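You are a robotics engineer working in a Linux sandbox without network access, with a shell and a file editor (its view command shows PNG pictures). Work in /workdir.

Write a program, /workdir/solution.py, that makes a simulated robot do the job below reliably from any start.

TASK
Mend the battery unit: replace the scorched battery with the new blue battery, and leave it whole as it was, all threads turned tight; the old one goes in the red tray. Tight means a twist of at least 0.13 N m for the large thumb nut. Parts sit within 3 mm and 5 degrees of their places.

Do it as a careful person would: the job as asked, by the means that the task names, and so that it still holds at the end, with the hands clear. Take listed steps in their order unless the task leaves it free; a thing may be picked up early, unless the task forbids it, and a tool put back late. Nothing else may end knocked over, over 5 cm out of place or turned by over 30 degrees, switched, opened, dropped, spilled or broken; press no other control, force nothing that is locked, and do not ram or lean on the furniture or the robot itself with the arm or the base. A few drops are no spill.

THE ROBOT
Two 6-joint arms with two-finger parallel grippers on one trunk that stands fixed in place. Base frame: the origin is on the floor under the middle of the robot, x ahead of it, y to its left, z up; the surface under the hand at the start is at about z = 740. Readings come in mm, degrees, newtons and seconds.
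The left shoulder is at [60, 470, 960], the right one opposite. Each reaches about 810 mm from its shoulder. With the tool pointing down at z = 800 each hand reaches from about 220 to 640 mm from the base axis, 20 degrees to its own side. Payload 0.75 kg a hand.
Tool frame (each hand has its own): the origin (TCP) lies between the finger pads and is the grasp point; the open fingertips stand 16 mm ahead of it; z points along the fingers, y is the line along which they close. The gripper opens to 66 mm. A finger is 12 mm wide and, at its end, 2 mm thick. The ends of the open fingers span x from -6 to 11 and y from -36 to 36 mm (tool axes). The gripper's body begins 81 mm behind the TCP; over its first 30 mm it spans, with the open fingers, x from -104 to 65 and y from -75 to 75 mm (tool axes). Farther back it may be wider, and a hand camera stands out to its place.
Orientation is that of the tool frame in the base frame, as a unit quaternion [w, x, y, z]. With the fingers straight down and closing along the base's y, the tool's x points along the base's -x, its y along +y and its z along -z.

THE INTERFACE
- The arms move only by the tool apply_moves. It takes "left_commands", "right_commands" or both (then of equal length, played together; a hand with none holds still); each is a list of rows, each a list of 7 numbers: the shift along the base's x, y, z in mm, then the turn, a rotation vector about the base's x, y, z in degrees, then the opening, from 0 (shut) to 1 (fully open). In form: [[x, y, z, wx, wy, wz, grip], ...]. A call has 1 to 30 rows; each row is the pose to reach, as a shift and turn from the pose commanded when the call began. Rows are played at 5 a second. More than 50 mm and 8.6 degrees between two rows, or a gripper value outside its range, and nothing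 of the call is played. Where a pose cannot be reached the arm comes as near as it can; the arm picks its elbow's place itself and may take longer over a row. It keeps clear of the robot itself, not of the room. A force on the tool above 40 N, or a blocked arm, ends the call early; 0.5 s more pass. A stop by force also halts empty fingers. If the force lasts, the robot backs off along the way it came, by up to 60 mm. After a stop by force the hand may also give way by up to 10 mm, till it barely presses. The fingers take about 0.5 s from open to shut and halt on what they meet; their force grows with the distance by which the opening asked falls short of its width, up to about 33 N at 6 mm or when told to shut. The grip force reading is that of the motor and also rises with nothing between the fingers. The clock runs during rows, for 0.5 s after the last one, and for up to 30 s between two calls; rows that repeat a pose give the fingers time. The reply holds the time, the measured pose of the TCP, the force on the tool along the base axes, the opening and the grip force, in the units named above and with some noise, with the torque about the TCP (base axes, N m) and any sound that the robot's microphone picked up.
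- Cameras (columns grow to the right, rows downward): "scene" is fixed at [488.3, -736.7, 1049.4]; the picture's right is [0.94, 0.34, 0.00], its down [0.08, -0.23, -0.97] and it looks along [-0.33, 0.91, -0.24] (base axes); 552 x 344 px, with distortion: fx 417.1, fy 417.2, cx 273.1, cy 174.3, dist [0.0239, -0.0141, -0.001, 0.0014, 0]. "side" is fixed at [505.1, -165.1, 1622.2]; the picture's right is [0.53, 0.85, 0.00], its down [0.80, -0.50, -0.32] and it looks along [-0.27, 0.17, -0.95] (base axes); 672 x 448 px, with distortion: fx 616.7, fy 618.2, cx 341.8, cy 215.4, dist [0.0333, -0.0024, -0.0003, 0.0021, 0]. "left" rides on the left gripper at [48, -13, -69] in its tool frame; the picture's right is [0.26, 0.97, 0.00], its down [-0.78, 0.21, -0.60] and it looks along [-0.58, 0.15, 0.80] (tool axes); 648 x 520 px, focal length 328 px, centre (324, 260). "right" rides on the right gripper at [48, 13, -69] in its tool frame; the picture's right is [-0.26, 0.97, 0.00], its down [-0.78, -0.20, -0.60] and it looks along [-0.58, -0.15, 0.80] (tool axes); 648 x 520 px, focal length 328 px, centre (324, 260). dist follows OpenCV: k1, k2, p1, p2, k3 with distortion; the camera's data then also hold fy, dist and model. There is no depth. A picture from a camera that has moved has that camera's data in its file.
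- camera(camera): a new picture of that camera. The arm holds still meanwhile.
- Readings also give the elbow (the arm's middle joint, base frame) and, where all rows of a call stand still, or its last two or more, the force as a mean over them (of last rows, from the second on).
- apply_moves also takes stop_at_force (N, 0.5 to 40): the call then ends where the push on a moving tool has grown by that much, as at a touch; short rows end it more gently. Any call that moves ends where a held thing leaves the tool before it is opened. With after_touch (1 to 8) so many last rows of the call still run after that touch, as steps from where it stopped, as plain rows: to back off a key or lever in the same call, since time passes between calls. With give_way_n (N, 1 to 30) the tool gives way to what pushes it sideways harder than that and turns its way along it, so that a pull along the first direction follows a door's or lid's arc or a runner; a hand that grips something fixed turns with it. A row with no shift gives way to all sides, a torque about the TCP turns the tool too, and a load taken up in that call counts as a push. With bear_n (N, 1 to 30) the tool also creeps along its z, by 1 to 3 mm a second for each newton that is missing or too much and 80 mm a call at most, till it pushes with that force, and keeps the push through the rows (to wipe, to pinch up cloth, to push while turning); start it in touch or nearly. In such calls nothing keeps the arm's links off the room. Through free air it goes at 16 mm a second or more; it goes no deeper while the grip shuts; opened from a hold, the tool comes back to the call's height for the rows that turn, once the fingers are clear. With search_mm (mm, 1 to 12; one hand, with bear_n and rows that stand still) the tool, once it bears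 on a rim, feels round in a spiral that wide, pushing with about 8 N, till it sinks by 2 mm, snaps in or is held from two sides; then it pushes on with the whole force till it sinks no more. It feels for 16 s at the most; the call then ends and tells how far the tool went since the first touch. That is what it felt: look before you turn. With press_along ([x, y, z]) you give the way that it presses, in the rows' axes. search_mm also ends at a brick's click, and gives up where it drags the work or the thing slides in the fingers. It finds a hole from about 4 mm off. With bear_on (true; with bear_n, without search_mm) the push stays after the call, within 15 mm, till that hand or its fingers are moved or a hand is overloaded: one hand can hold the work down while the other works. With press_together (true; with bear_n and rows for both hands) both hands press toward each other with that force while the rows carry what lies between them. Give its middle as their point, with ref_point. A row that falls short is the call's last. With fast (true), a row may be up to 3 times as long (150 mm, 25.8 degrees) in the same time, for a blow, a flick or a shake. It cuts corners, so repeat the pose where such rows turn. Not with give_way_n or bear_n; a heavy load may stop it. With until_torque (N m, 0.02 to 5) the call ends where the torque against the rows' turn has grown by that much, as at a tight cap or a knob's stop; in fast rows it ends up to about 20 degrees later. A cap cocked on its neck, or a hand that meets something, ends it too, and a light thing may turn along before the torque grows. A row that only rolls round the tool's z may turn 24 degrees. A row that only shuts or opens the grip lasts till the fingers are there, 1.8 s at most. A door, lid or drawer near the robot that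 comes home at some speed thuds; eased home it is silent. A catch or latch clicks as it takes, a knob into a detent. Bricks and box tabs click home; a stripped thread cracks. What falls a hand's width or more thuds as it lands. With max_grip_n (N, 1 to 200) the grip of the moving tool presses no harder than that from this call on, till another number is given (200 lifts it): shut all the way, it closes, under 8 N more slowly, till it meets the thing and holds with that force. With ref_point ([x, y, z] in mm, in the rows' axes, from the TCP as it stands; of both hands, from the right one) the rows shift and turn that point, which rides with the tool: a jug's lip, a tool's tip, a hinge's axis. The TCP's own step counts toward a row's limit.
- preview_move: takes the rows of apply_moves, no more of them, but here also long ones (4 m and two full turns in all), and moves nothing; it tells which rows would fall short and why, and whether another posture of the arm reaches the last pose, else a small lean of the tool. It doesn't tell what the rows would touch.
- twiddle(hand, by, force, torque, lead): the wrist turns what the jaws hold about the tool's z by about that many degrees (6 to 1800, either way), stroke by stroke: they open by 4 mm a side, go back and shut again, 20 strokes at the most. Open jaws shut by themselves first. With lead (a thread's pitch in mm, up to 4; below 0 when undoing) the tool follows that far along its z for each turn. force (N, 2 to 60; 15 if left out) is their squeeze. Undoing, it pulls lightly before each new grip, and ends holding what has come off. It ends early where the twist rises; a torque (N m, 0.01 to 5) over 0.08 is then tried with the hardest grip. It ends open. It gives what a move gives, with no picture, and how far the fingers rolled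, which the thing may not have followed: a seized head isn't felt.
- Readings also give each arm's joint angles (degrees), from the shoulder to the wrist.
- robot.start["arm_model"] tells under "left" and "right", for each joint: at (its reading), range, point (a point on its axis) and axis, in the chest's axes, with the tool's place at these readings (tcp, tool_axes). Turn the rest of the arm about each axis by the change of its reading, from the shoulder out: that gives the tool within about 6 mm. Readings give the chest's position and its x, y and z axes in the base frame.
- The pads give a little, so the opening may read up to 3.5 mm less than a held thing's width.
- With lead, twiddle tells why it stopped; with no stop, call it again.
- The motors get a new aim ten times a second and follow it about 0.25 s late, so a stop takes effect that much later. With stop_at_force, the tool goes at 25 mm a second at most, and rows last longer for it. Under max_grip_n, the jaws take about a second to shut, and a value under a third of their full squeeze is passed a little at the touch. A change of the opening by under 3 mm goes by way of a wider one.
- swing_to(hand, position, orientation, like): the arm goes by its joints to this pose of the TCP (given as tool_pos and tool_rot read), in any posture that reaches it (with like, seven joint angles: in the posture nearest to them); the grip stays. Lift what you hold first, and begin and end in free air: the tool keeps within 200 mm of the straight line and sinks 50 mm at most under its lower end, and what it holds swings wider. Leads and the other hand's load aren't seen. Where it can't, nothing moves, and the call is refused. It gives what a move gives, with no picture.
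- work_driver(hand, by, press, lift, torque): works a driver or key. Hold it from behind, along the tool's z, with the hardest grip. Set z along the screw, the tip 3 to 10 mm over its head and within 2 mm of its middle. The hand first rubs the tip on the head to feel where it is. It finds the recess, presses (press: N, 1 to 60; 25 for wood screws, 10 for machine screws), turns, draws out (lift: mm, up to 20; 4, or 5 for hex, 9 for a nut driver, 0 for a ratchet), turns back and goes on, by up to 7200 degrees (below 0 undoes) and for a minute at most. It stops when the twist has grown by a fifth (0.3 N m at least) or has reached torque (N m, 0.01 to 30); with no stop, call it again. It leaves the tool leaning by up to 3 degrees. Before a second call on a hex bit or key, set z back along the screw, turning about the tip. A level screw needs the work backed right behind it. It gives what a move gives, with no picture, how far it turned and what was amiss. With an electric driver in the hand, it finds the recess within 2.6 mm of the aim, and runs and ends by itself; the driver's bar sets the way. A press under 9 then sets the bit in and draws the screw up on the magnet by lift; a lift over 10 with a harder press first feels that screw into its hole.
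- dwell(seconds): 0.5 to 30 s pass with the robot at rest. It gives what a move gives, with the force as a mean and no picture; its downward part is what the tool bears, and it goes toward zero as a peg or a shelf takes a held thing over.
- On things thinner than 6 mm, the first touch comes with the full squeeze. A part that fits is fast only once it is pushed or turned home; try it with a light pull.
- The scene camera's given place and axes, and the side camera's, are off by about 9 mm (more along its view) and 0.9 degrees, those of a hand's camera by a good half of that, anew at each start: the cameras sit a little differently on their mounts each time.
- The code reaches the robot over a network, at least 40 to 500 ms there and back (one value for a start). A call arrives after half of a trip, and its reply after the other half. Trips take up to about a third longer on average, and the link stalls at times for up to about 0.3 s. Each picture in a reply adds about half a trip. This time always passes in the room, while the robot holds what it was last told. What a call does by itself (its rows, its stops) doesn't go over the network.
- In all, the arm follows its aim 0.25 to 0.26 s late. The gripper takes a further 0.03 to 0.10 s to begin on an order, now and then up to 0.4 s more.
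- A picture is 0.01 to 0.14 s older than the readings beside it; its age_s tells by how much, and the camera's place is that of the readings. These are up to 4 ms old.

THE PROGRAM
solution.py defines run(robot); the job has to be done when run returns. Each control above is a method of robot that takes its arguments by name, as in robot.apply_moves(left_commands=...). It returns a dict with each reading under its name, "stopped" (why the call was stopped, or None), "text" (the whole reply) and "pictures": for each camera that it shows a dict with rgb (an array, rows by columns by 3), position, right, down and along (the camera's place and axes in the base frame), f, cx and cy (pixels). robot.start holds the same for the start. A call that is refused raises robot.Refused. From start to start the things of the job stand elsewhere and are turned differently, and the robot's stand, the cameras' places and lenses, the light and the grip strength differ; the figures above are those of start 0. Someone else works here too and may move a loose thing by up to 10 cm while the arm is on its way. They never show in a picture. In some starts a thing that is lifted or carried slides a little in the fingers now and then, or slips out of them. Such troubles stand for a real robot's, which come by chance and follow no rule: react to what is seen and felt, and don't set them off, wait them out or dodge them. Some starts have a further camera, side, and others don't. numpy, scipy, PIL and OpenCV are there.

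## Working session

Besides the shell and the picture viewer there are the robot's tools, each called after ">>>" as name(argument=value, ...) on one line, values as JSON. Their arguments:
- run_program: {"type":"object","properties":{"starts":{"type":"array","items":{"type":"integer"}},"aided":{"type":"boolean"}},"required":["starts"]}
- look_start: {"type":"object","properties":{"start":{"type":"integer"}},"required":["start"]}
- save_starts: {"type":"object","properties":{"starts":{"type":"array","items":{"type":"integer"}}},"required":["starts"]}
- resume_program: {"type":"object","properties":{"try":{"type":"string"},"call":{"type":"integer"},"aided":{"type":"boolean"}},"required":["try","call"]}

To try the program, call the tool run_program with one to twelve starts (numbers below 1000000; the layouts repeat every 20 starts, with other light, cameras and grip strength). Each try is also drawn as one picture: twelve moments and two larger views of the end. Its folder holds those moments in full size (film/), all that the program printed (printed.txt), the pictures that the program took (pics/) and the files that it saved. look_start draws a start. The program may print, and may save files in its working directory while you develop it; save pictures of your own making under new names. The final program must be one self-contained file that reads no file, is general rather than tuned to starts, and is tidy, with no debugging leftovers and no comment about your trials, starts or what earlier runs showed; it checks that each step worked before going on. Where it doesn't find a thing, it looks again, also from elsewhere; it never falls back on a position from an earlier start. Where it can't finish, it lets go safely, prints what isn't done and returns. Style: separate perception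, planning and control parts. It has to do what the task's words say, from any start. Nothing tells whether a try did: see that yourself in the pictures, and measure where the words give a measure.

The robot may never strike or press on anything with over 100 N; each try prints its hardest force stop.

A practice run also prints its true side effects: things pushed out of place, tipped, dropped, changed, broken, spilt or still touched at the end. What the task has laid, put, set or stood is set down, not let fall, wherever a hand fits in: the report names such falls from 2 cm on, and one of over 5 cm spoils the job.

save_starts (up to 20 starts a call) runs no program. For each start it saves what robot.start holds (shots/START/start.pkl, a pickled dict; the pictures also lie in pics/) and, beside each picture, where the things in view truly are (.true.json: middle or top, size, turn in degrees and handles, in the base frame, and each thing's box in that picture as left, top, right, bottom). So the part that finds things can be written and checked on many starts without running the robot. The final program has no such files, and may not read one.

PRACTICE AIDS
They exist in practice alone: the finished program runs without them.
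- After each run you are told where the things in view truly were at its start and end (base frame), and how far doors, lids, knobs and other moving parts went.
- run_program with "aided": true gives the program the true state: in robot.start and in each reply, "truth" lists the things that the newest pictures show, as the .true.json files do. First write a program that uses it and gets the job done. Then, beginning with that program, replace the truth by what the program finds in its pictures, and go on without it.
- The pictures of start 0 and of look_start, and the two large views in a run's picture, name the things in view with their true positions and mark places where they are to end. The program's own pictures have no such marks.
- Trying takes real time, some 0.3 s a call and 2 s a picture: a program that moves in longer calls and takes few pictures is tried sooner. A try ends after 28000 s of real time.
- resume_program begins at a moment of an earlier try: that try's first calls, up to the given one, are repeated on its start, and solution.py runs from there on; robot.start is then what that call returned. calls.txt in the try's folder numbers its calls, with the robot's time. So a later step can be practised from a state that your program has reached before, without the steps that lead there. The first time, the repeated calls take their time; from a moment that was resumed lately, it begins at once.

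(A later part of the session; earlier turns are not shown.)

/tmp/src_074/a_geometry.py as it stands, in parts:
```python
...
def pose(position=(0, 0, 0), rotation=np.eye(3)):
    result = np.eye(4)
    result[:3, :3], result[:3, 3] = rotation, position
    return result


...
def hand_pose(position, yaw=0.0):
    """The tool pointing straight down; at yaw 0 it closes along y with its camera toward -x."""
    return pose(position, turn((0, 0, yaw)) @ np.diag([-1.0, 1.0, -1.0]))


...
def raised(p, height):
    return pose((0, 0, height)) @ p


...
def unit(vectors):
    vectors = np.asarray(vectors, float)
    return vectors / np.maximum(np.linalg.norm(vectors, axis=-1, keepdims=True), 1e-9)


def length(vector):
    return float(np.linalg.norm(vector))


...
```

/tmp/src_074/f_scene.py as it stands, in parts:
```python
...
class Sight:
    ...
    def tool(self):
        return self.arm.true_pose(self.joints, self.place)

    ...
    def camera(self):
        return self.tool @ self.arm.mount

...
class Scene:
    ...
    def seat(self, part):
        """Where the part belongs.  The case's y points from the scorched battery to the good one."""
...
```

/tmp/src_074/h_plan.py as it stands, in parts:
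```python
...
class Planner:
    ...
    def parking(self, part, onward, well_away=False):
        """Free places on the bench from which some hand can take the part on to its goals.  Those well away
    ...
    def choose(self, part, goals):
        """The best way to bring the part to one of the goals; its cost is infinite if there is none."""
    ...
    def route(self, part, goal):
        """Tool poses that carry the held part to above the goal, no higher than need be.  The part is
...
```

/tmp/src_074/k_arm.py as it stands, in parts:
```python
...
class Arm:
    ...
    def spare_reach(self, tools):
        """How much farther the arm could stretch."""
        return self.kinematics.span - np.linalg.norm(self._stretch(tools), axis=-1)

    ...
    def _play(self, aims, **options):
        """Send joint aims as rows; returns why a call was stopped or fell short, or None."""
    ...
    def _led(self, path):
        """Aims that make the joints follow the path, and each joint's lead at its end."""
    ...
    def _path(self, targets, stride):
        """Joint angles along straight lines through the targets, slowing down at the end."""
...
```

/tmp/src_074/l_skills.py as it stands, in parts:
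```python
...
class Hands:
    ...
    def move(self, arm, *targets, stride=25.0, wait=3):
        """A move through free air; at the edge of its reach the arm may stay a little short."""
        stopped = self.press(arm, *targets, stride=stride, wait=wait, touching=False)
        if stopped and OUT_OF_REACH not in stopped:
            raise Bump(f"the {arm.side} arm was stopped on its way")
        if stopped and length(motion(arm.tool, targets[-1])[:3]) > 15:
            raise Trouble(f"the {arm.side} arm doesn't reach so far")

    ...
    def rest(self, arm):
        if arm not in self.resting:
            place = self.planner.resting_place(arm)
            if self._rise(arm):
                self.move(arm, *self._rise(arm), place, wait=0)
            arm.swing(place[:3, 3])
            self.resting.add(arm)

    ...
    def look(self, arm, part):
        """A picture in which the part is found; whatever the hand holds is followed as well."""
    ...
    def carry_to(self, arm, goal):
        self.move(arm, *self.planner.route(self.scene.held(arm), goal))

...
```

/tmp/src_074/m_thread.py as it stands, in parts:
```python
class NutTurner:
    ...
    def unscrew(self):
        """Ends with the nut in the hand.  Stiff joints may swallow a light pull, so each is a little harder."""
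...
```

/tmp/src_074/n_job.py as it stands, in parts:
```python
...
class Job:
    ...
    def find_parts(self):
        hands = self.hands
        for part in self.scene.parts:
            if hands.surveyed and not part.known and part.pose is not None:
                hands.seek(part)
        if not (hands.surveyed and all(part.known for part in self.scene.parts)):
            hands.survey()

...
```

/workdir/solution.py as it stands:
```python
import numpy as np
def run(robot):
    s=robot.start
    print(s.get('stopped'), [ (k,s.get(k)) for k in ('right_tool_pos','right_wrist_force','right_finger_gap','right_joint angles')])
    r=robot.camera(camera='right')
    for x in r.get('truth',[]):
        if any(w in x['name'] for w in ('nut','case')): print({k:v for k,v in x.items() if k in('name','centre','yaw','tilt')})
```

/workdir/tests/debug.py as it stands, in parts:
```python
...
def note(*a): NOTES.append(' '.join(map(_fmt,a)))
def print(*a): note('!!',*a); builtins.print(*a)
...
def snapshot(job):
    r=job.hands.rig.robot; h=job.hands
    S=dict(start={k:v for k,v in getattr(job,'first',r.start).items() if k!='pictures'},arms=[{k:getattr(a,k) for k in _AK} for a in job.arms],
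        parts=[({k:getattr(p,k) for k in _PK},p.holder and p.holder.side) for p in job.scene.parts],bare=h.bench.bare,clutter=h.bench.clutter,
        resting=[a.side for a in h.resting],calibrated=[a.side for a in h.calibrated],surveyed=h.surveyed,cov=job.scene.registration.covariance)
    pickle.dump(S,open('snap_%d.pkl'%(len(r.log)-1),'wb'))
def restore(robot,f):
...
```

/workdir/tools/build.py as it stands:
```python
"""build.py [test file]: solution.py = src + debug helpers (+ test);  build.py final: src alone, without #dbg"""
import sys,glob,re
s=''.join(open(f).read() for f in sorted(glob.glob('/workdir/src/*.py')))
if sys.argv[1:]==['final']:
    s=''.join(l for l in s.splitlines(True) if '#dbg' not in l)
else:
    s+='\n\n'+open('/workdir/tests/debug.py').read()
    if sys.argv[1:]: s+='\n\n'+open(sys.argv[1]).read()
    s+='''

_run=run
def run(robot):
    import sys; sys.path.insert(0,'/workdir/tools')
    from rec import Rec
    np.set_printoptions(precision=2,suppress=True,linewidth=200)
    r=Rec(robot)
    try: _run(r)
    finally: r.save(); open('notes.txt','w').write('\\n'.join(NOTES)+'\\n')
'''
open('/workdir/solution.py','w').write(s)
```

>>> resume_program(try="074_start129", call=91, aided=true)

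```text
start 129: the program ran to its end; ended at 179 s after 1 calls; force stops 0; side effects: bu case was pushed out of place; bu nut is still touched; picture: runs/079_start129/film.png
truly, at the start (base frame, mm): blue battery middle [465.0, -6.0, 763.0], turned -90.0 degrees; blue battery middle [366.0, 151.0, 749.0], turned -40.0 degrees; yellow clamp bar middle [465.0, -40.0, 778.0], turned -90.0 degrees; large thumb nut middle [465.0, -40.0, 789.0], turned -90.0 degrees; scorched battery middle [465.0, -74.0, 763.0], turned -90.0 degrees; red tray top [472.0, -204.0, 744.0], turned -85.0 degrees; red tray middle [472.0, -204.0, 753.0], turned -85.0 degrees; battery unit case middle [465.0, -40.0, 765.0], turned -90.0 degrees; red plug middle [501.0, -410.0, 746.0], turned -90.0 degrees; insulating tape middle [595.0, 40.0, 749.0], turned -90.0 degrees; red lead middle [415.0, -460.0, 743.0]; parts bin middle [690.0, -100.0, 802.0], turned -90.0 degrees; small screw middle [649.0, 129.0, 756.0], turned 70.0 degrees; pencil middle [685.0, -245.0, 744.0], turned 8.0 degrees; tester's TEST key middle [625.0, 307.0, 764.0], slid to -0.0 (shut 0.0, open 2.0); cell tester's contact clip middle [615.0, 333.0, 770.0], turned to -0.0 degrees (shut 0.0, open 100.0)
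truly, at the end (base frame, mm): blue battery middle [363.0, -36.0, 764.0], turned -77.0 degrees; blue battery middle [366.0, 151.0, 749.0], turned -40.0 degrees; yellow clamp bar middle [371.0, -69.0, 778.0], turned -77.0 degrees; large thumb nut middle [371.0, -70.0, 794.0], turned -38.0 degrees; scorched battery middle [379.0, -103.0, 764.0], turned -76.0 degrees; red tray top [472.0, -204.0, 744.0], turned -85.0 degrees; battery unit case middle [371.0, -70.0, 765.0], turned -77.0 degrees; red tray middle [472.0, -204.0, 753.0], turned -85.0 degrees; insulating tape middle [595.0, 40.0, 749.0], turned -90.0 degrees; parts bin middle [690.0, -100.0, 802.0], turned -90.0 degrees; pencil middle [685.0, -245.0, 744.0], turned 8.0 degrees; red plug middle [501.0, -410.0, 746.0], turned -90.0 degrees; steel parts dish middle [670.0, 150.0, 761.0], turned -90.0 degrees; cell tester's contact clip middle [615.0, 333.0, 770.0], turned to -0.0 degrees (shut 0.0, open 100.0); red lead middle [415.0, -460.0, 743.0]; tester's TEST key middle [625.0, 307.0, 764.0], slid to -0.0 (shut 0.0, open 2.0)
truly, parts that move: tester's TEST key slides from 0 (shut) to 2 (open) mm: -0 at the start, -0 to -0 on the way, -0 at the end; cell tester's contact clip turns from 0 (shut) to 100 (open) degrees: -0 at the start, -0 to -0 on the way, -0 at the end
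None [('right_tool_pos', [372.5, -74.0, 803.3]), ('right_wrist_force', [14.4, 11.7, 1.8]), ('right_finger_gap', 21.2), ('right_joint angles', [52.4, 41.0, 0.0, 77.8, -2.0, 61.3, -67.2])]
{'name': 'large thumb nut', 'centre': [371.0, -70.0, 794.0], 'yaw': -38.0, 'tilt': 0}
{'name': 'battery unit case', 'centre': [371.0, -70.0, 765.0], 'yaw': -77.0, 'tilt': 0}
```

View /workdir/runs/074_start129/film.png

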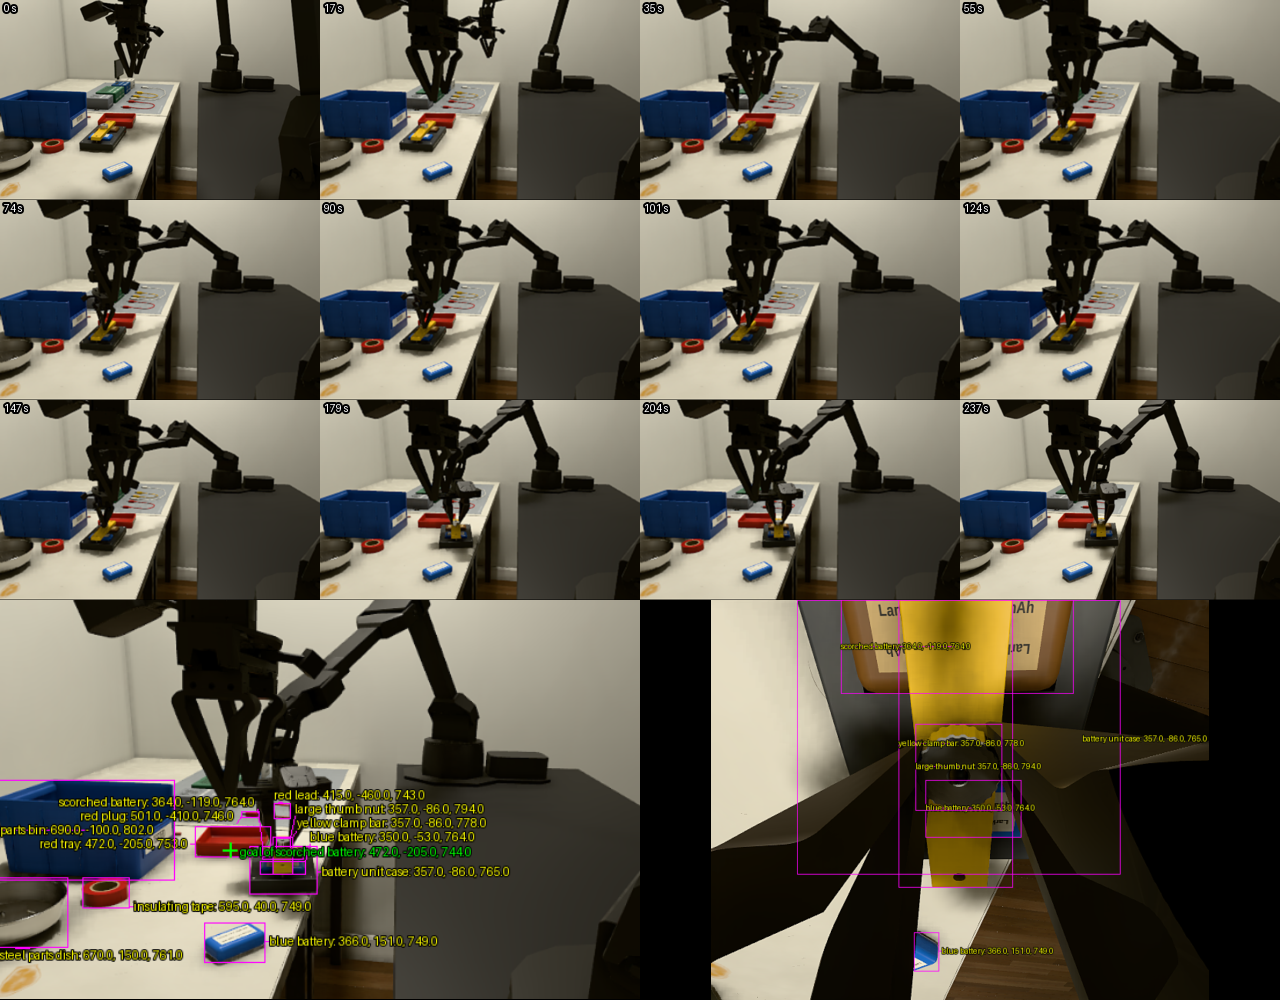

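```bash
cd /workdir; cat > tests/sink.py <<'E'
def run(robot):
    job=Job(robot); h=job.hands
    for arm in job.arms: h.rest(arm)
    for arm,P,Q in ((job.arms[1],(467,-42),(372,-74)),(job.arms[1],(415,10),(330,-60)),(job.arms[0],(415,10),(370,130)),(job.arms[0],(315,10),(330,130))):
        h.use(arm); arm.grip=0.3
        top=hand_pose((*P,880),-140 if arm.side=='right' else 100)
        h.move(arm,top)
        note(arm.side,P,'spare',arm.spare_reach(top),'joints',arm.joints)
        for last in (-8,8):
            out=[]
            for n in (1,2,4):
                h.move(arm,raised(top,-last),stride=8); h.move(arm,top,stride=6)
                z0=arm.tool[2,3]; way=unit(np.r_[np.array(Q)-P,0.])
                targets=[pose(way*22*k)@top for k in range(0,5)]
                aims,lead=arm._led(arm._path(targets,25))
                arm._play(aims[:n+1])
                out.append((round(z0-880,1),round(length(arm.tool[:2,3]-P)),round(arm.tool[2,3]-880,1)))
            note('  last',last,[tuple(map(float,o)) for o in out],'sag',arm.sag[1:3])
E
python3 tools/build.py tests/sink.py
```

```text
(no output)
```

>>> run_program(starts=[129], aided=true)

```text
start 129: the program ran to its end; ended at 169 s after 80 calls; force stops 0; side effects: none; picture: runs/080_start129/film.png
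truly, at the start (base frame, mm): blue battery middle [465.0, -6.0, 763.0], turned -90.0 degrees; blue battery middle [366.0, 151.0, 749.0], turned -40.0 degrees; yellow clamp bar middle [465.0, -40.0, 778.0], turned -90.0 degrees; large thumb nut middle [465.0, -40.0, 789.0], turned -90.0 degrees; scorched battery middle [465.0, -74.0, 763.0], turned -90.0 degrees; red tray top [472.0, -204.0, 744.0], turned -85.0 degrees; red tray middle [472.0, -204.0, 753.0], turned -85.0 degrees; battery unit case middle [465.0, -40.0, 765.0], turned -90.0 degrees; red plug middle [501.0, -410.0, 746.0], turned -90.0 degrees; insulating tape middle [595.0, 40.0, 749.0], turned -90.0 degrees; red lead middle [415.0, -460.0, 743.0]; parts bin middle [690.0, -100.0, 802.0], turned -90.0 degrees; small screw middle [649.0, 129.0, 756.0], turned 70.0 degrees; pencil middle [685.0, -245.0, 744.0], turned 8.0 degrees; tester's TEST key middle [625.0, 307.0, 764.0], slid to -0.0 (shut 0.0, open 2.0); cell tester's contact clip middle [615.0, 333.0, 770.0], turned to -0.0 degrees (shut 0.0, open 100.0)
truly, at the end (base frame, mm): blue battery middle [465.0, -6.0, 763.0], turned -90.0 degrees; blue battery middle [366.0, 151.0, 749.0], turned -40.0 degrees; yellow clamp bar middle [465.0, -40.0, 778.0], turned -90.0 degrees; large thumb nut middle [465.0, -40.0, 789.0], turned -90.0 degrees; scorched battery middle [465.0, -74.0, 763.0], turned -90.0 degrees; red tray top [472.0, -204.0, 744.0], turned -85.0 degrees; battery unit case middle [465.0, -40.0, 765.0], turned -90.0 degrees; insulating tape middle [595.0, 40.0, 749.0], turned -90.0 degrees; red lead middle [415.0, -460.0, 743.0]; red tray middle [472.0, -204.0, 753.0], turned -85.0 degrees; red plug middle [501.0, -410.0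, 746.0], turned -90.0 degrees; red plug middle [501.0, -510.0, 746.0], turned -90.0 degrees; steel parts dish middle [670.0, 150.0, 761.0], turned -90.0 degrees; tester's TEST key middle [625.0, 307.0, 764.0], slid to -0.0 (shut 0.0, open 2.0); white plug middle [500.0, -562.0, 746.0], turned -90.0 degrees; cell tester's contact clip middle [615.0, 333.0, 770.0], turned to -0.0 degrees (shut 0.0, open 100.0)
truly, parts that move: tester's TEST key slides from 0 (shut) to 2 (open) mm: -0 at the start, -0 to -0 on the way, -0 at the end; cell tester's contact clip turns from 0 (shut) to 100 (open) degrees: -0 at the start, -0 to -0 on the way, -0 at the end
```

```bash
cd /workdir; cat runs/080_start129/notes.txt
```

```text
right (467 -42) spare 3.10 joints [  46.4   61.8   22.1    0.    96.  -173.4]
  last -8 [(2.3, 11.0, 1.1), (0.5, 24.0, 1.4), (0.8, 67.0, 2.0)] sag [-1.44 -0.25]
  last 8 [(-3.6, 12.0, 2.0), (1.1, 22.0, 1.8), (-0.5, 65.0, 2.9)] sag [-1.37 -0.46]
right (415 10) spare -3.13 joints [  53.4   63.1   20.    -0.1   96.4 -166.9]
  last -8 [(8.0, 10.0, -4.8), (-8.2, 18.0, -6.9), (-11.7, 33.0, -1.4)] sag [-0.28 -1.95]
  last 8 [(-22.2, 10.0, -4.8), (6.3, 14.0, -6.1), (-3.5, 31.0, -3.2)] sag [ 0.23 -2.66]
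left (415 10) spare 12.53 joints [ 52.2  55.2  35.4   0.1  89.4 151.8]
  last -8 [(-1.5, 10.0, 2.3), (-1.2, 22.0, -0.1), (-1.5, 63.0, 3.7)] sag [-1.05 -1.02]
  last 8 [(-2.9, 10.0, 1.0), (0.7, 20.0, 2.2), (0.3, 62.0, 4.3)] sag [-0.94 -1.45]
left (315 10) spare 66.39 joints [ 60.9  39.3  64.7   0.1  75.9 161. ]
  last -8 [(2.1, 21.0, 1.9), (2.1, 42.0, 3.8), (0.3, 74.0, 5.6)] sag [-1.16 -0.91]
  last 8 [(-0.2, 20.0, 2.8), (0.1, 42.0, 3.5), (0.0, 76.0, 4.7)] sag [-1.22 -0.59]
```

```bash
cd /workdir; cat > tests/carry0.py <<'E'
def run(robot):
    job=Job(robot); h=job.hands; sc=job.scene
    job.find_parts(); job.turner.unscrew(); snapshot(job)
    nut=sc.nut; arm=nut.holder
    note('SAG',arm.sag,'lead',arm.lead,'joints',arm.joints,'spare',arm.spare_reach(arm.tool),'nut',nut.pose[:3,3],'case',sc.case.pose[:3,3])
    move=job.planner.choose(nut,job.planner.parking(nut,job.planner.seat(nut)))
    R=job.planner.route(nut,move.goal)
    note('goal',move.goal[:3,3],[(r@nut.in_hand)[:3,3].round().tolist() for r in R])
    P=arm._path(R,25); aims,lead=arm._led(P)
    for p,a in zip(P,aims): note('   ',p,a-p)
    h.carry_to(arm,move.goal); h.look(arm,nut)
    note('end',nut.pose[:3,3])
E
python3 tools/build.py tests/carry0.py
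```

```text
(no output)
```

>>> run_program(starts=[129], aided=true)

```text
start 129: the program ran to its end; ended at 168 s after 86 calls; force stops 0; side effects: bu case was pushed out of place; bu nut is still touched; picture: runs/081_start129/film.png
truly, at the start (base frame, mm): blue battery middle [465.0, -6.0, 763.0], turned -90.0 degrees; blue battery middle [366.0, 151.0, 749.0], turned -40.0 degrees; yellow clamp bar middle [465.0, -40.0, 778.0], turned -90.0 degrees; large thumb nut middle [465.0, -40.0, 789.0], turned -90.0 degrees; scorched battery middle [465.0, -74.0, 763.0], turned -90.0 degrees; red tray top [472.0, -204.0, 744.0], turned -85.0 degrees; red tray middle [472.0, -204.0, 753.0], turned -85.0 degrees; battery unit case middle [465.0, -40.0, 765.0], turned -90.0 degrees; red plug middle [501.0, -410.0, 746.0], turned -90.0 degrees; insulating tape middle [595.0, 40.0, 749.0], turned -90.0 degrees; red lead middle [415.0, -460.0, 743.0]; parts bin middle [690.0, -100.0, 802.0], turned -90.0 degrees; small screw middle [649.0, 129.0, 756.0], turned 70.0 degrees; pencil middle [685.0, -245.0, 744.0], turned 8.0 degrees; tester's TEST key middle [625.0, 307.0, 764.0], slid to -0.0 (shut 0.0, open 2.0); cell tester's contact clip middle [615.0, 333.0, 770.0], turned to -0.0 degrees (shut 0.0, open 100.0)
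truly, at the end (base frame, mm): blue battery middle [368.0, -36.0, 764.0], turned -79.0 degrees; blue battery middle [366.0, 151.0, 749.0], turned -40.0 degrees; yellow clamp bar middle [374.0, -70.0, 778.0], turned -79.0 degrees; large thumb nut middle [374.0, -70.0, 794.0], turned -41.0 degrees; scorched battery middle [381.0, -103.0, 764.0], turned -79.0 degrees; red tray top [472.0, -204.0, 744.0], turned -85.0 degrees; battery unit case middle [374.0, -70.0, 765.0], turned -79.0 degrees; red tray middle [472.0, -204.0, 753.0], turned -85.0 degrees; insulating tape middle [595.0, 40.0, 749.0], turned -90.0 degrees; parts bin middle [690.0, -100.0, 802.0], turned -90.0 degrees; pencil middle [685.0, -245.0, 744.0], turned 8.0 degrees; red plug middle [501.0, -410.0, 746.0], turned -90.0 degrees; steel parts dish middle [670.0, 150.0, 761.0], turned -90.0 degrees; cell tester's contact clip middle [615.0, 333.0, 770.0], turned to -0.0 degrees (shut 0.0, open 100.0); red lead middle [415.0, -460.0, 743.0]; tester's TEST key middle [625.0, 307.0, 764.0], slid to -0.0 (shut 0.0, open 2.0)
truly, parts that move: tester's TEST key slides from 0 (shut) to 2 (open) mm: -0 at the start, -0 to -0 on the way, -0 at the end; cell tester's contact clip turns from 0 (shut) to 100 (open) degrees: -0 at the start, -0 to -0 on the way, -0 at the end
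```

```bash
cd /workdir; grep -v "    fit" runs/081_start129/notes.txt | cut -c1-250 | tail -62; ls runs/081_start129 | grep snap
```

```text
   candidate red tray [ 472.85 -207.03  753.  ] 0.00
   candidate new battery [366.48 148.75 749.5 ] 50.00
look right case call 19
look right case call 22
rise 0.32
grip [-0.91  0.73 -1.4 ]
look right case call 30
rise 0.69
grip [ 0.62 -0.46  0.21]
look right case call 38
rise 1.44
grip [0.14 0.22 1.44]
look right case call 46
rise 2.31
grip [ 0.71 -0.37 -1.36]
look right case call 55
rise 3.22
grip [-0.43  0.01 -0.71]
look right case call 63
rise 3.47
grip [0.85 0.6  1.33]
look right case call 71
rise 4.25
grip [-0.2   0.18 -1.22]
pull 7.19
case rise 0.14
case rise 0.24
look right thumb nut call 84
    nut z 0.12
in hand [ 0.01 -0.2  12.25] [ 0.93 -0.11] 22.70
SAG [-0.04 -1.2  -0.7   0.01  0.04 -0.01] lead [ 0.04  0.88  0.22 -0.03 -0.09  0.05] joints [  46.6   64.4   29.7   -0.7   87.4 -164.4] spare 8.27 nut [468.34 -40.38 803.18] case [466.91 -41.34 740.  ]
goal [356.91 -71.34 746.  ] [[468.0, -40.0, 805.0], [468.0, -40.0, 805.0], [450.0, -46.0, 805.0], [431.0, -51.0, 805.0], [413.0, -56.0, 788.0], [394.0, -61.0, 781.0], [375.0, -66.0, 781.0], [357.0, -71.0, 781.0]]
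    [  46.6    64.32   29.48   -0.7    87.7  -164.4 ] [-0.01 -2.08 -0.92 -0.02  0.13  0.04]
    [  46.62   64.39   29.34   -0.75   87.8  -158.75] [-0.02 -0.32 -0.92  0.03  0.13  0.04]
    [  46.64   64.46   29.2    -0.8    87.91 -153.11] [-0.04 -0.32 -0.92 -0.08  0.13  0.04]
    [  46.66   64.53   29.06   -0.85   88.01 -147.46] [-0.06 -0.32 -0.92 -0.03  0.13  0.04]
    [  46.67   64.6    28.92   -0.91   88.11 -141.82] [ 0.07 -0.32 -0.92 -0.08  0.13  0.04]
    [  46.69   64.67   28.78   -0.96   88.22 -136.17] [ 0.05 -0.32 -0.92 -0.03  0.13  0.04]
    [  46.71   64.74   28.65   -1.01   88.32 -130.53] [ 0.03 -0.32 -0.92 -0.08  0.13  0.04]
    [  46.73   64.81   28.51   -1.06   88.42 -124.88] [ 0.01 -0.32 -0.92 -0.03  0.13  0.04]
    [  46.75   64.88   28.38   -1.11   88.52 -119.23] [ 0.07 -0.32 -0.92 -0.08  0.13  0.04]
    [  46.77   64.94   28.24   -1.16   88.62 -113.59] [ 0.05 -0.32 -0.92 -0.03  0.13  0.04]
    [  46.79   65.01   28.11   -1.22   88.73 -107.94] [ 0.03 -0.32 -0.92 -0.08  0.13  0.04]
    [  46.81   65.08   27.97   -1.27   88.83 -102.3 ] [ 0.01 -0.32 -0.92 -0.03  0.13  0.04]
    [ 46.83  65.15  27.83  -1.32  88.93 -96.65] [ 0.07 -0.32 -0.92 -0.08  0.13  0.04]
    [ 46.84  65.22  27.7   -1.37  89.03 -91.  ] [ 0.05 -0.32 -0.92 -0.03  0.13  0.04]
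    [ 46.86  65.29  27.56  -1.42  89.13 -85.35] [ 0.03 -0.32 -0.92 -0.08  0.13  0.04]
    [ 46.88  65.35  27.42  -1.47  89.24 -79.71] [ 0.01 -0.32 -0.92 -0.03  0.13  0.04]
    [ 46.9   65.42  27.29  -1.53  89.34 -74.06] [ 0.07 -0.32 -0.92 -0.08  0.13  0.04]
    [ 47.39  61.02  36.02  -1.53  85.01 -73.5 ] [ 0.07 -2.08 -0.48 -0.07 -0.05  0.04]
    [ 47.89  57.79  42.39  -1.54  81.88 -72.95] [ 0.07 -2.08 -0.48 -0.07 -0.05  0.04]
    [ 48.93  52.75  52.25  -1.55  77.08 -71.83] [ 0.07 -2.08 -0.48 -0.05 -0.05  0.04]
    [ 49.47  51.3   56.77  -1.57  74.02 -71.23] [ 0.07 -2.08 -0.48 -0.04 -0.05  0.04]
    [ 50.03  50.11  60.83  -1.58  71.17 -70.63] [ 0.07 -2.08 -0.48 -0.03 -0.05  0.04]
    [ 51.2   47.33  67.72  -1.6   67.08 -69.38] [ 0.07 -2.08 -0.48 -0.08 -0.05  0.04]
    [ 52.44  44.29  73.65  -1.62  64.2  -68.09] [ 0.07 -2.08 -0.48 -0.06 -0.05  0.04]
    [ 53.08  42.88  76.4   -1.64  62.88 -67.42] [ 0.07 -2.08 -0.48 -0.05 -0.05  0.04]
    [ 53.55  41.92  78.25  -1.64  61.99 -66.93] [ 0.07 -2.08 -0.48 -0.04 -0.05  0.04]
    [ 53.75  41.52  79.03  -1.64  61.61 -66.72] [ 0.07 -2.08 -0.48 -0.04 -0.05  0.04]
look right thumb nut call 86
    nut z 2.09
end [377.12 -70.92 793.69]
snap_84.pkl
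```

```bash
cd /workdir; cat > tests/carry1.py <<'E'
def truth(robot,side):
    r=robot.camera(camera=side)
    return [(x['name'][-4:],x['centre']) for x in r['truth'] if x['name'][-3:] in('nut','ase')]
def run(robot):
    job=restore(robot,'/workdir/runs/081_start129/snap_84.pkl'); h=job.hands; sc=job.scene
    nut=sc.nut; arm=nut.holder
    move=job.planner.choose(nut,job.planner.parking(nut,job.planner.seat(nut)))
    R=job.planner.route(nut,move.goal)
    P=arm._path(R,25); aims,lead=arm._led(P)
    print(nut.pose[:3,3],arm.joints,truth(robot,'right'))
    for a,b in ((0,1),(1,9),(9,17),(17,18),(18,19)):
        arm._play(aims[a:b]); print(b,nut.pose[:3,3],arm.joints-P[b-1],truth(robot,'right'))
E
python3 tools/build.py tests/carry1.py
```

```text
(no output)
```

>>> resume_program(try="081_start129", call=84, aided=true)

```text
start 129: the program ran to its end; ended at 170 s after 11 calls; force stops 0; side effects: bu nut is still touched; picture: runs/082_start129/film.png
truly, at the start (base frame, mm): blue battery middle [465.0, -6.0, 763.0], turned -90.0 degrees; blue battery middle [366.0, 151.0, 749.0], turned -40.0 degrees; yellow clamp bar middle [465.0, -40.0, 778.0], turned -90.0 degrees; large thumb nut middle [465.0, -40.0, 789.0], turned -90.0 degrees; scorched battery middle [465.0, -74.0, 763.0], turned -90.0 degrees; red tray top [472.0, -204.0, 744.0], turned -85.0 degrees; red tray middle [472.0, -204.0, 753.0], turned -85.0 degrees; battery unit case middle [465.0, -40.0, 765.0], turned -90.0 degrees; red plug middle [501.0, -410.0, 746.0], turned -90.0 degrees; insulating tape middle [595.0, 40.0, 749.0], turned -90.0 degrees; red lead middle [415.0, -460.0, 743.0]; parts bin middle [690.0, -100.0, 802.0], turned -90.0 degrees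; small screw middle [649.0, 129.0, 756.0], turned 70.0 degrees; pencil middle [685.0, -245.0, 744.0], turned 8.0 degrees; tester's TEST key middle [625.0, 307.0, 764.0], slid to -0.0 (shut 0.0, open 2.0); cell tester's contact clip middle [615.0, 333.0, 770.0], turned to -0.0 degrees (shut 0.0, open 100.0)
truly, at the end (base frame, mm): blue battery middle [464.0, -6.0, 763.0], turned -90.0 degrees; blue battery middle [366.0, 151.0, 749.0], turned -40.0 degrees; yellow clamp bar middle [464.0, -40.0, 778.0], turned -90.0 degrees; large thumb nut middle [450.0, -45.0, 804.0], turned -52.0 degrees; scorched battery middle [465.0, -74.0, 763.0], turned -90.0 degrees; red tray top [472.0, -204.0, 744.0], turned -85.0 degrees; battery unit case middle [464.0, -40.0, 765.0], turned -90.0 degrees; red tray middle [472.0, -204.0, 753.0], turned -85.0 degrees; insulating tape middle [595.0, 40.0, 749.0], turned -90.0 degrees; parts bin middle [690.0, -100.0, 802.0], turned -90.0 degrees; steel parts dish middle [670.0, 150.0, 761.0], turned -90.0 degrees; pencil middle [685.0, -245.0, 744.0], turned 8.0 degrees; red plug middle [501.0, -410.0, 746.0], turned -90.0 degrees; cell tester's contact clip middle [615.0, 333.0, 770.0], turned to -0.0 degrees (shut 0.0, open 100.0); tester's TEST key middle [625.0, 307.0, 764.0], slid to -0.0 (shut 0.0, open 2.0); pliers middle [808.0, 128.0, 748.0], turned -81.0 degrees
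truly, parts that move: tester's TEST key slides from 0 (shut) to 2 (open) mm: -0 at the start, -0 to -0 on the way, -0 at the end; cell tester's contact clip turns from 0 (shut) to 100 (open) degrees: -0 at the start, -0 to -0 on the way, -0 at the end
[468.34 -40.48 803.28] [  46.6   64.4   29.7   -0.7   87.4 -164.4] [(' nut', [466.0, -39.0, 803.0]), ('case', [464.0, -40.0, 765.0])]
1 [470.   -38.62 807.03] [ 0.    0.28 -0.79 -0.    0.11  0.  ] [(' nut', [468.0, -38.0, 807.0]), ('case', [464.0, -40.0, 765.0])]
9 [468.87 -40.49 803.81] [-0.05  0.52 -0.59  0.01  0.29  0.03] [(' nut', [467.0, -39.0, 804.0]), ('case', [464.0, -40.0, 765.0])]
17 [469.   -41.08 802.37] [-0.1   0.57 -0.5   0.03  0.18 -0.34] [(' nut', [467.0, -40.0, 802.0]), ('case', [464.0, -40.0, 765.0])]
18 [460.48 -43.99 804.39] [-0.19 -0.03  0.28  0.03 -0.3  -0.4 ] [(' nut', [458.0, -43.0, 804.0]), ('case', [464.0, -40.0, 765.0])]
19 [452.22 -45.54 804.08] [-0.19  0.6  -0.79  0.04  0.13 -0.35] [(' nut', [450.0, -45.0, 804.0]), ('case', [464.0, -40.0, 765.0])]
```

```bash
cd /workdir && wc -l src/*.py && diff -r src /tmp/src_074 && echo same; cat src/k_arm.py
```

```text
   115 src/a_geometry.py
    45 src/b_shapes.py
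   225 src/c_view.py
   150 src/d_fit.py
   205 src/e_models.py
   525 src/f_scene.py
   297 src/h_plan.py
   287 src/k_arm.py
   457 src/l_skills.py
   180 src/m_thread.py
   156 src/n_job.py
  2642 total
same


# ======================================================================================
# Control: the arms
# ======================================================================================

OUT_OF_REACH = "out of reach"    # how a reply tells that a move fell short


class Kinematics:
    """The six moving joints of one arm."""

    def __init__(self, start, side):
        model = start["arm_model"][side]
        chest = pose(start["chest position"], np.array(start["chest axes"], float).T)
        self.moving = [i for i, (low, high) in enumerate(model["range"]) if high > low]
        self.home = np.array(model["at"], float)[self.moving]
        self.lowest, self.highest = np.array(model["range"], float)[self.moving].T
        self.points = carry(chest, np.array(model["point"])[self.moving])
        self.axes = unit(np.array(model["axis"])[self.moving] @ chest[:3, :3].T)
        self.tool = chest @ pose(model["tcp"], Rotation.from_matrix(np.array(model["tool_axes"]).T).as_matrix())
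        self.shoulder = self.points[1]
        upper_arm, self.forearm = self.points[2] - self.shoulder, length(self.points[4] - self.points[2])
        self.span = length(upper_arm) + self.forearm
        lowered = turn(self.axes[1] * (self.highest[1] - self.home[1])) @ upper_arm
        self.lowest_elbow = np.array([length(lowered[:2]), lowered[2]])    # outward and up from the shoulder
        self.hand_length = length(self.tool[:3, 3] - self.points[4])

    def forward(self, joints):
        """The tool's pose, and its motion per degree of each joint."""
        link, axes, points = np.eye(4), [], []
        for axis, point, angle in zip(self.axes, self.points, joints - self.home):
            axes.append(link[:3, :3] @ axis)
            points.append(carry(link, point))
            rotation = turn(axis * angle)
            link = link @ pose(point - rotation @ point, rotation)
        tool = link @ self.tool
        axes = np.array(axes)
        return tool, np.r_[np.radians(np.cross(axes, tool[:3, 3] - points)).T, axes.T]

    def solve(self, tool, joints):
        """Joint angles near the given ones for the tool's pose, or as near it as they get."""
        scale = np.array([1, 1, 1, 3, 3, 3.0])
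        for _ in range(40):
            reached, jacobian = self.forward(joints)
            a = jacobian * scale[:, None]
            step = np.linalg.solve(a.T @ a + 0.02 * np.eye(6), a.T @ (motion(reached, tool) * scale))
            joints = joints + step * min(1.0, 15 / max(np.abs(step).max(), 1e-9))
            joints[2] = max(joints[2], 8.0)
            if np.abs(step).max() < 0.005:
                break
        return joints


class Rig:
    """The link to the robot; keeps the newest readings."""

    def __init__(self, robot):
        self.robot, self.readings = robot, robot.start

    def call(self, control, **arguments):
        reply = getattr(self.robot, control)(**arguments)
        if "left_tool_pos" in reply:
            self.readings = reply
        return reply


class Arm:
    """One arm.  Each joint sags and trails its aim by its friction, so the aim is led by that much."""

    TRAIL = np.array([0.11, 0.88, 0.22, 0.09, 0.09, 0.05])
    SAG = np.array([0.0, -1.5, -0.45, 0.0, 0.0, 0.0])
    SCATTER = np.array([0.08, 0.12, 0.14, 0.08, 0.1, 0.1])
    MOUNTS = {"left": pose((48.5, -12.5, -67.9), turn((-31.2, -23.95, 72.45))),
              "right": pose((48.5, 12.5, -70.3), turn((-25.75, -33.35, 100.82)))}

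    def __init__(self, rig, side):
        self.rig, self.side = rig, side
        self.kinematics = Kinematics(rig.robot.start, side)
        self.mount = self.MOUNTS[side]    # the camera in the tool frame
        self.error = np.zeros(15)         # of the readings, as the Registration has it
        self.sag = self.SAG.copy()
        self.lead = -np.sign(self.SAG) * self.TRAIL
        self.aim = self.joints + self.sag + self.lead
        self.grip = 1.0

    def reading(self, name):
        return self.rig.readings[f"{self.side}_{name}"]

    @property
    def joints(self):
        return np.array(self.reading("joint angles"), float)[self.kinematics.moving]

    @property
    def gap(self):
        return float(self.reading("finger_gap"))

    @property
    def place(self):
        return np.array(self.reading("tool_pos"), float)

    def true_pose(self, joints, place):
        """The tool's pose that goes with these readings."""
        offsets, foot, passing = np.split(self.error, (6, 9))
        forward = self.kinematics.forward
        return moved(pose(place - forward(joints)[0][:3, 3] + foot) @ forward(joints + offsets)[0], passing)

    @property
    def tool(self):
        return self.true_pose(self.joints, self.place)

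    @property
    def roll_sense(self):
        """+1 where the last joint turns the tool anticlockwise, seen from above."""
        return np.sign(self.kinematics.forward(self.joints)[1][5, 5])

    @property
    def roll_angle(self):
        return self.roll_sense * self.joints[5]

    @property
    def roll_trail(self):
        """How far the last joint's aim lies ahead of it, anticlockwise."""
        return self.roll_sense * (self.aim - self.joints)[5]

    def _stretch(self, tools):
        """From the shoulder to the wrist, for any number of tool poses."""
        k = self.kinematics
        return tools[..., :3, 3] - self.error[6:9] - k.hand_length * tools[..., :3, 2] - k.shoulder

    def spare_reach(self, tools):
        """How much farther the arm could stretch."""
        return self.kinematics.span - np.linalg.norm(self._stretch(tools), axis=-1)

    def shoulder_spent(self, tools):
        """Whether the shoulder would have to lower the arm beyond its end."""
        k, stretch = self.kinematics, self._stretch(tools)
        outward, up = np.linalg.norm(stretch[..., :2], axis=-1) - k.lowest_elbow[0], stretch[..., 2] - k.lowest_elbow[1]
        return (np.hypot(outward, up) > k.forearm) & (up < 0)

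    def roll_at(self, tools):
        """About the roll_angle that goes with tool poses that point down."""
        stretch = self._stretch(tools)
        facing = np.arctan2(-tools[..., 1, 0], -tools[..., 0, 0])
        return wrap(np.degrees(facing - np.arctan2(stretch[..., 1], stretch[..., 0])))

    def within_reach(self, tool, spare=12.0):
        """The pose, drawn level toward the shoulder as far as need be."""
        stretch = self._stretch(tool)
        excess = length(stretch[:2]) - np.sqrt((self.kinematics.span - spare) ** 2 - stretch[2] ** 2)
        return pose((*(-max(excess, 0.0) * unit(stretch[:2])), 0.0)) @ tool

    def _spaced(self, aims):
        """The aims, with more put in wherever a step is longer than a row may be."""
        spaced, forward = [], self.kinematics.forward
        for before, aim in zip([self.aim] + aims, aims):
            step = motion(forward(before)[0], forward(aim)[0])
            turning = 8.0 if np.abs(aim - before)[:5].max() > 0.01 else 23.0
            count = int(max(length(step[:3]) / 46, length(step[3:]) / turning)) + 1
            spaced += list(np.linspace(before, aim, count + 1)[1:])
        return spaced

    def _play(self, aims, **options):
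        """Send joint aims as rows; returns why a call was stopped or fell short, or None."""
        k, slack = self.kinematics, self.aim - self.joints - self.lead
        aims = self._spaced([np.clip(aim, k.lowest + 0.5, k.highest - 0.5) for aim in aims])
        for first in range(0, len(aims), 30):
            origin, part = k.forward(self.aim)[0], aims[first:first + 30]
            rows = [[*motion(origin, k.forward(aim)[0]).tolist(), self.grip] for aim in part]
            reply = self.rig.call("apply_moves", **{f"{self.side}_commands": rows}, **options)
            stopped = reply["stopped"] or next((name for name in reply if OUT_OF_REACH in name), None)
            self.aim = part[-1]
            if stopped:
                self.aim, self.lead = self.joints + self.sag, np.zeros(6)
                return stopped
        self.lead = np.clip(self.aim - self.joints - slack, -self.TRAIL, self.TRAIL)
        return None

    def _led(self, path):
        """Aims that make the joints follow the path, and each joint's lead at its end."""
        aims, lead, before = [], self.lead, self.joints
        for joints in path:
            change = joints - before
            going = np.abs(change) > 0.06
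            lead = np.where(going, np.sign(change) * self.TRAIL, lead)
            before = np.where(going, joints, before)
            aims.append(before + self.sag + lead)
        return aims, lead

    def posture(self, target):
        """Joint angles with which the tool truly has the target pose; the wrist keeps its way of bending."""
        k, start = self.kinematics, self.joints + self.error[:6]
        target = moved(k.forward(start)[0], motion(self.tool, target))
        joints = k.solve(target, start)
        if joints[4] < 0:
            joints = k.solve(target, joints * (1, 1, 1, 1, -1, 1) + (0, 0, 0, 180, 0, 180))
        return wrap(joints - self.error[:6])

    def _path(self, targets, stride):
        """Joint angles along straight lines through the targets, slowing down at the end."""
        k, start, path = self.kinematics, self.joints, []
        for target in targets:
            end = self.posture(target)
            first, last = k.forward(start)[0][:3, 3], k.forward(end)[0][:3, 3]
            turning = max(np.abs(end - start)[3:].max(), *(length(k.forward(joints)[1][3:] @ (end - start))
                                                           for joints in (start, end)))
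            count = int(max(length(last - first) / stride, turning / 6)) + 1
            finish = (0.5, 0.15, 0.0) if target is targets[-1] else (0.0,)
            for share in np.r_[np.arange(1, count), count - np.array(finish)] / count:
                between = start + share * (end - start)
                path.append(k.solve(pose(first + share * (last - first), k.forward(between)[0][:3, :3]), between))
            start = end
        return path

    def swing(self, position):
        """Go to a pose in free air by the robot's own means, which makes the commanded pose known."""
        self.rig.call("swing_to", hand=self.side, position=position.tolist(),
                      orientation=[0.0, 0.0, 1.0, 0.0], like=self.reading("joint angles"))
        self.aim = self.kinematics.solve(hand_pose(position), self.joints)
        self.lead = np.clip(self.aim - self.joints - self.sag, -self.TRAIL, self.TRAIL)

    def travel(self, *targets, stride=25.0, wait=3, touching=False):
        """Move in straight lines; returns why the move was stopped, or None."""
        start = self.joints
        aims, lead = self._led(self._path(targets, stride))
        stopped = self._play(aims + aims[-1:] * wait)
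        if not stopped:
            went = np.abs(self.joints - start) > 0.4
            self.lead = np.where(went, lead, self.lead)
            if wait >= 3 and not touching:
                self.sag += 0.25 * went * np.clip(self.aim - self.joints - self.lead - self.sag, -1, 1)
        return stopped

    def _trim(self, miss, tolerance):
        """The change of those joints that are worth moving for this miss."""
        jacobian = self.kinematics.forward(self.joints)[1] / tolerance[:, None]
        miss, best, change = miss / tolerance, np.inf, np.zeros(6)
        for bits in range(1, 64):
            choice = np.flatnonzero([bits >> j & 1 for j in range(6)])
            columns = jacobian[:, choice]
            step = np.linalg.solve(columns.T @ columns + 0.5 * np.eye(len(choice)), columns.T @ miss)
            cost = (np.sum((miss - columns @ step) ** 2) + 0.5 * step @ step
                    + np.sum((columns * self.SCATTER[choice]) ** 2))
            if cost < best:
                best, change = cost, np.zeros(6)
                change[choice] = step
        return change

    def settle(self, target, tolerance, tries=8):
        """Close in on the target in steps that fall a little short."""
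        tolerance = np.array(tolerance, float)
        for _ in range(tries):
            miss = motion(self.tool, target)
            if np.abs(miss / tolerance).max() < 1:
                return True
            start, change = self.joints, self._trim(miss, tolerance)
            way = np.sign(change)
            pulling = way * np.maximum(self.lead * way, 0.8 * self.TRAIL) + 0.7 * change
            resting = np.clip(self.lead, -0.7 * self.TRAIL, 0.7 * self.TRAIL)
            self._play([self.aim - self.lead + np.where(way != 0, pulling, resting)] * 5)
            self.lead = np.where((self.joints - start) * way > 0.15, way * self.TRAIL, self.lead)
        return np.abs(motion(self.tool, target) / tolerance).max() < 1

    def set_grip(self, opening, **options):
        self.grip = float(np.clip(opening, 0.0, 1.0))
        return self._play([self.aim], **options)

    def roll(self, angle, stride=22.0, wait=1, **options):
        """Turn the last joint alone, anticlockwise seen from above."""
        count = int(abs(angle) / stride) + 1
        step = np.eye(6)[5] * self.roll_sense * angle / count
        return self._play([self.aim + step * min(n + 1, count) for n in range(count + wait)], **options)

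    def _bearing(self, shift):
        """The aim with which the tool would rest this far from where it is held now."""
        k = self.kinematics
        return k.solve(pose(shift) @ k.forward(self.joints)[0], self.joints) + self.sag

    def bear(self, depth):
        """Let the arm go slack but for a downward push, as if it were to sink so deep."""
        return self._play([self._bearing((0, 0, -depth))] * 3)

    def pull(self, height):
        """Pull straight up with the big joints alone, so that a thing that stays isn't dragged aside."""
        lifting = self.kinematics.forward(self.joints)[1][2] * (0, 1, 1, 0, 0, 0)
        change = height * lifting / (lifting @ lifting) + np.sign(lifting) * self.TRAIL
        return self._play([self.joints + self.sag + share * change for share in (0.5, 0.75, 1, 1, 1)])
```

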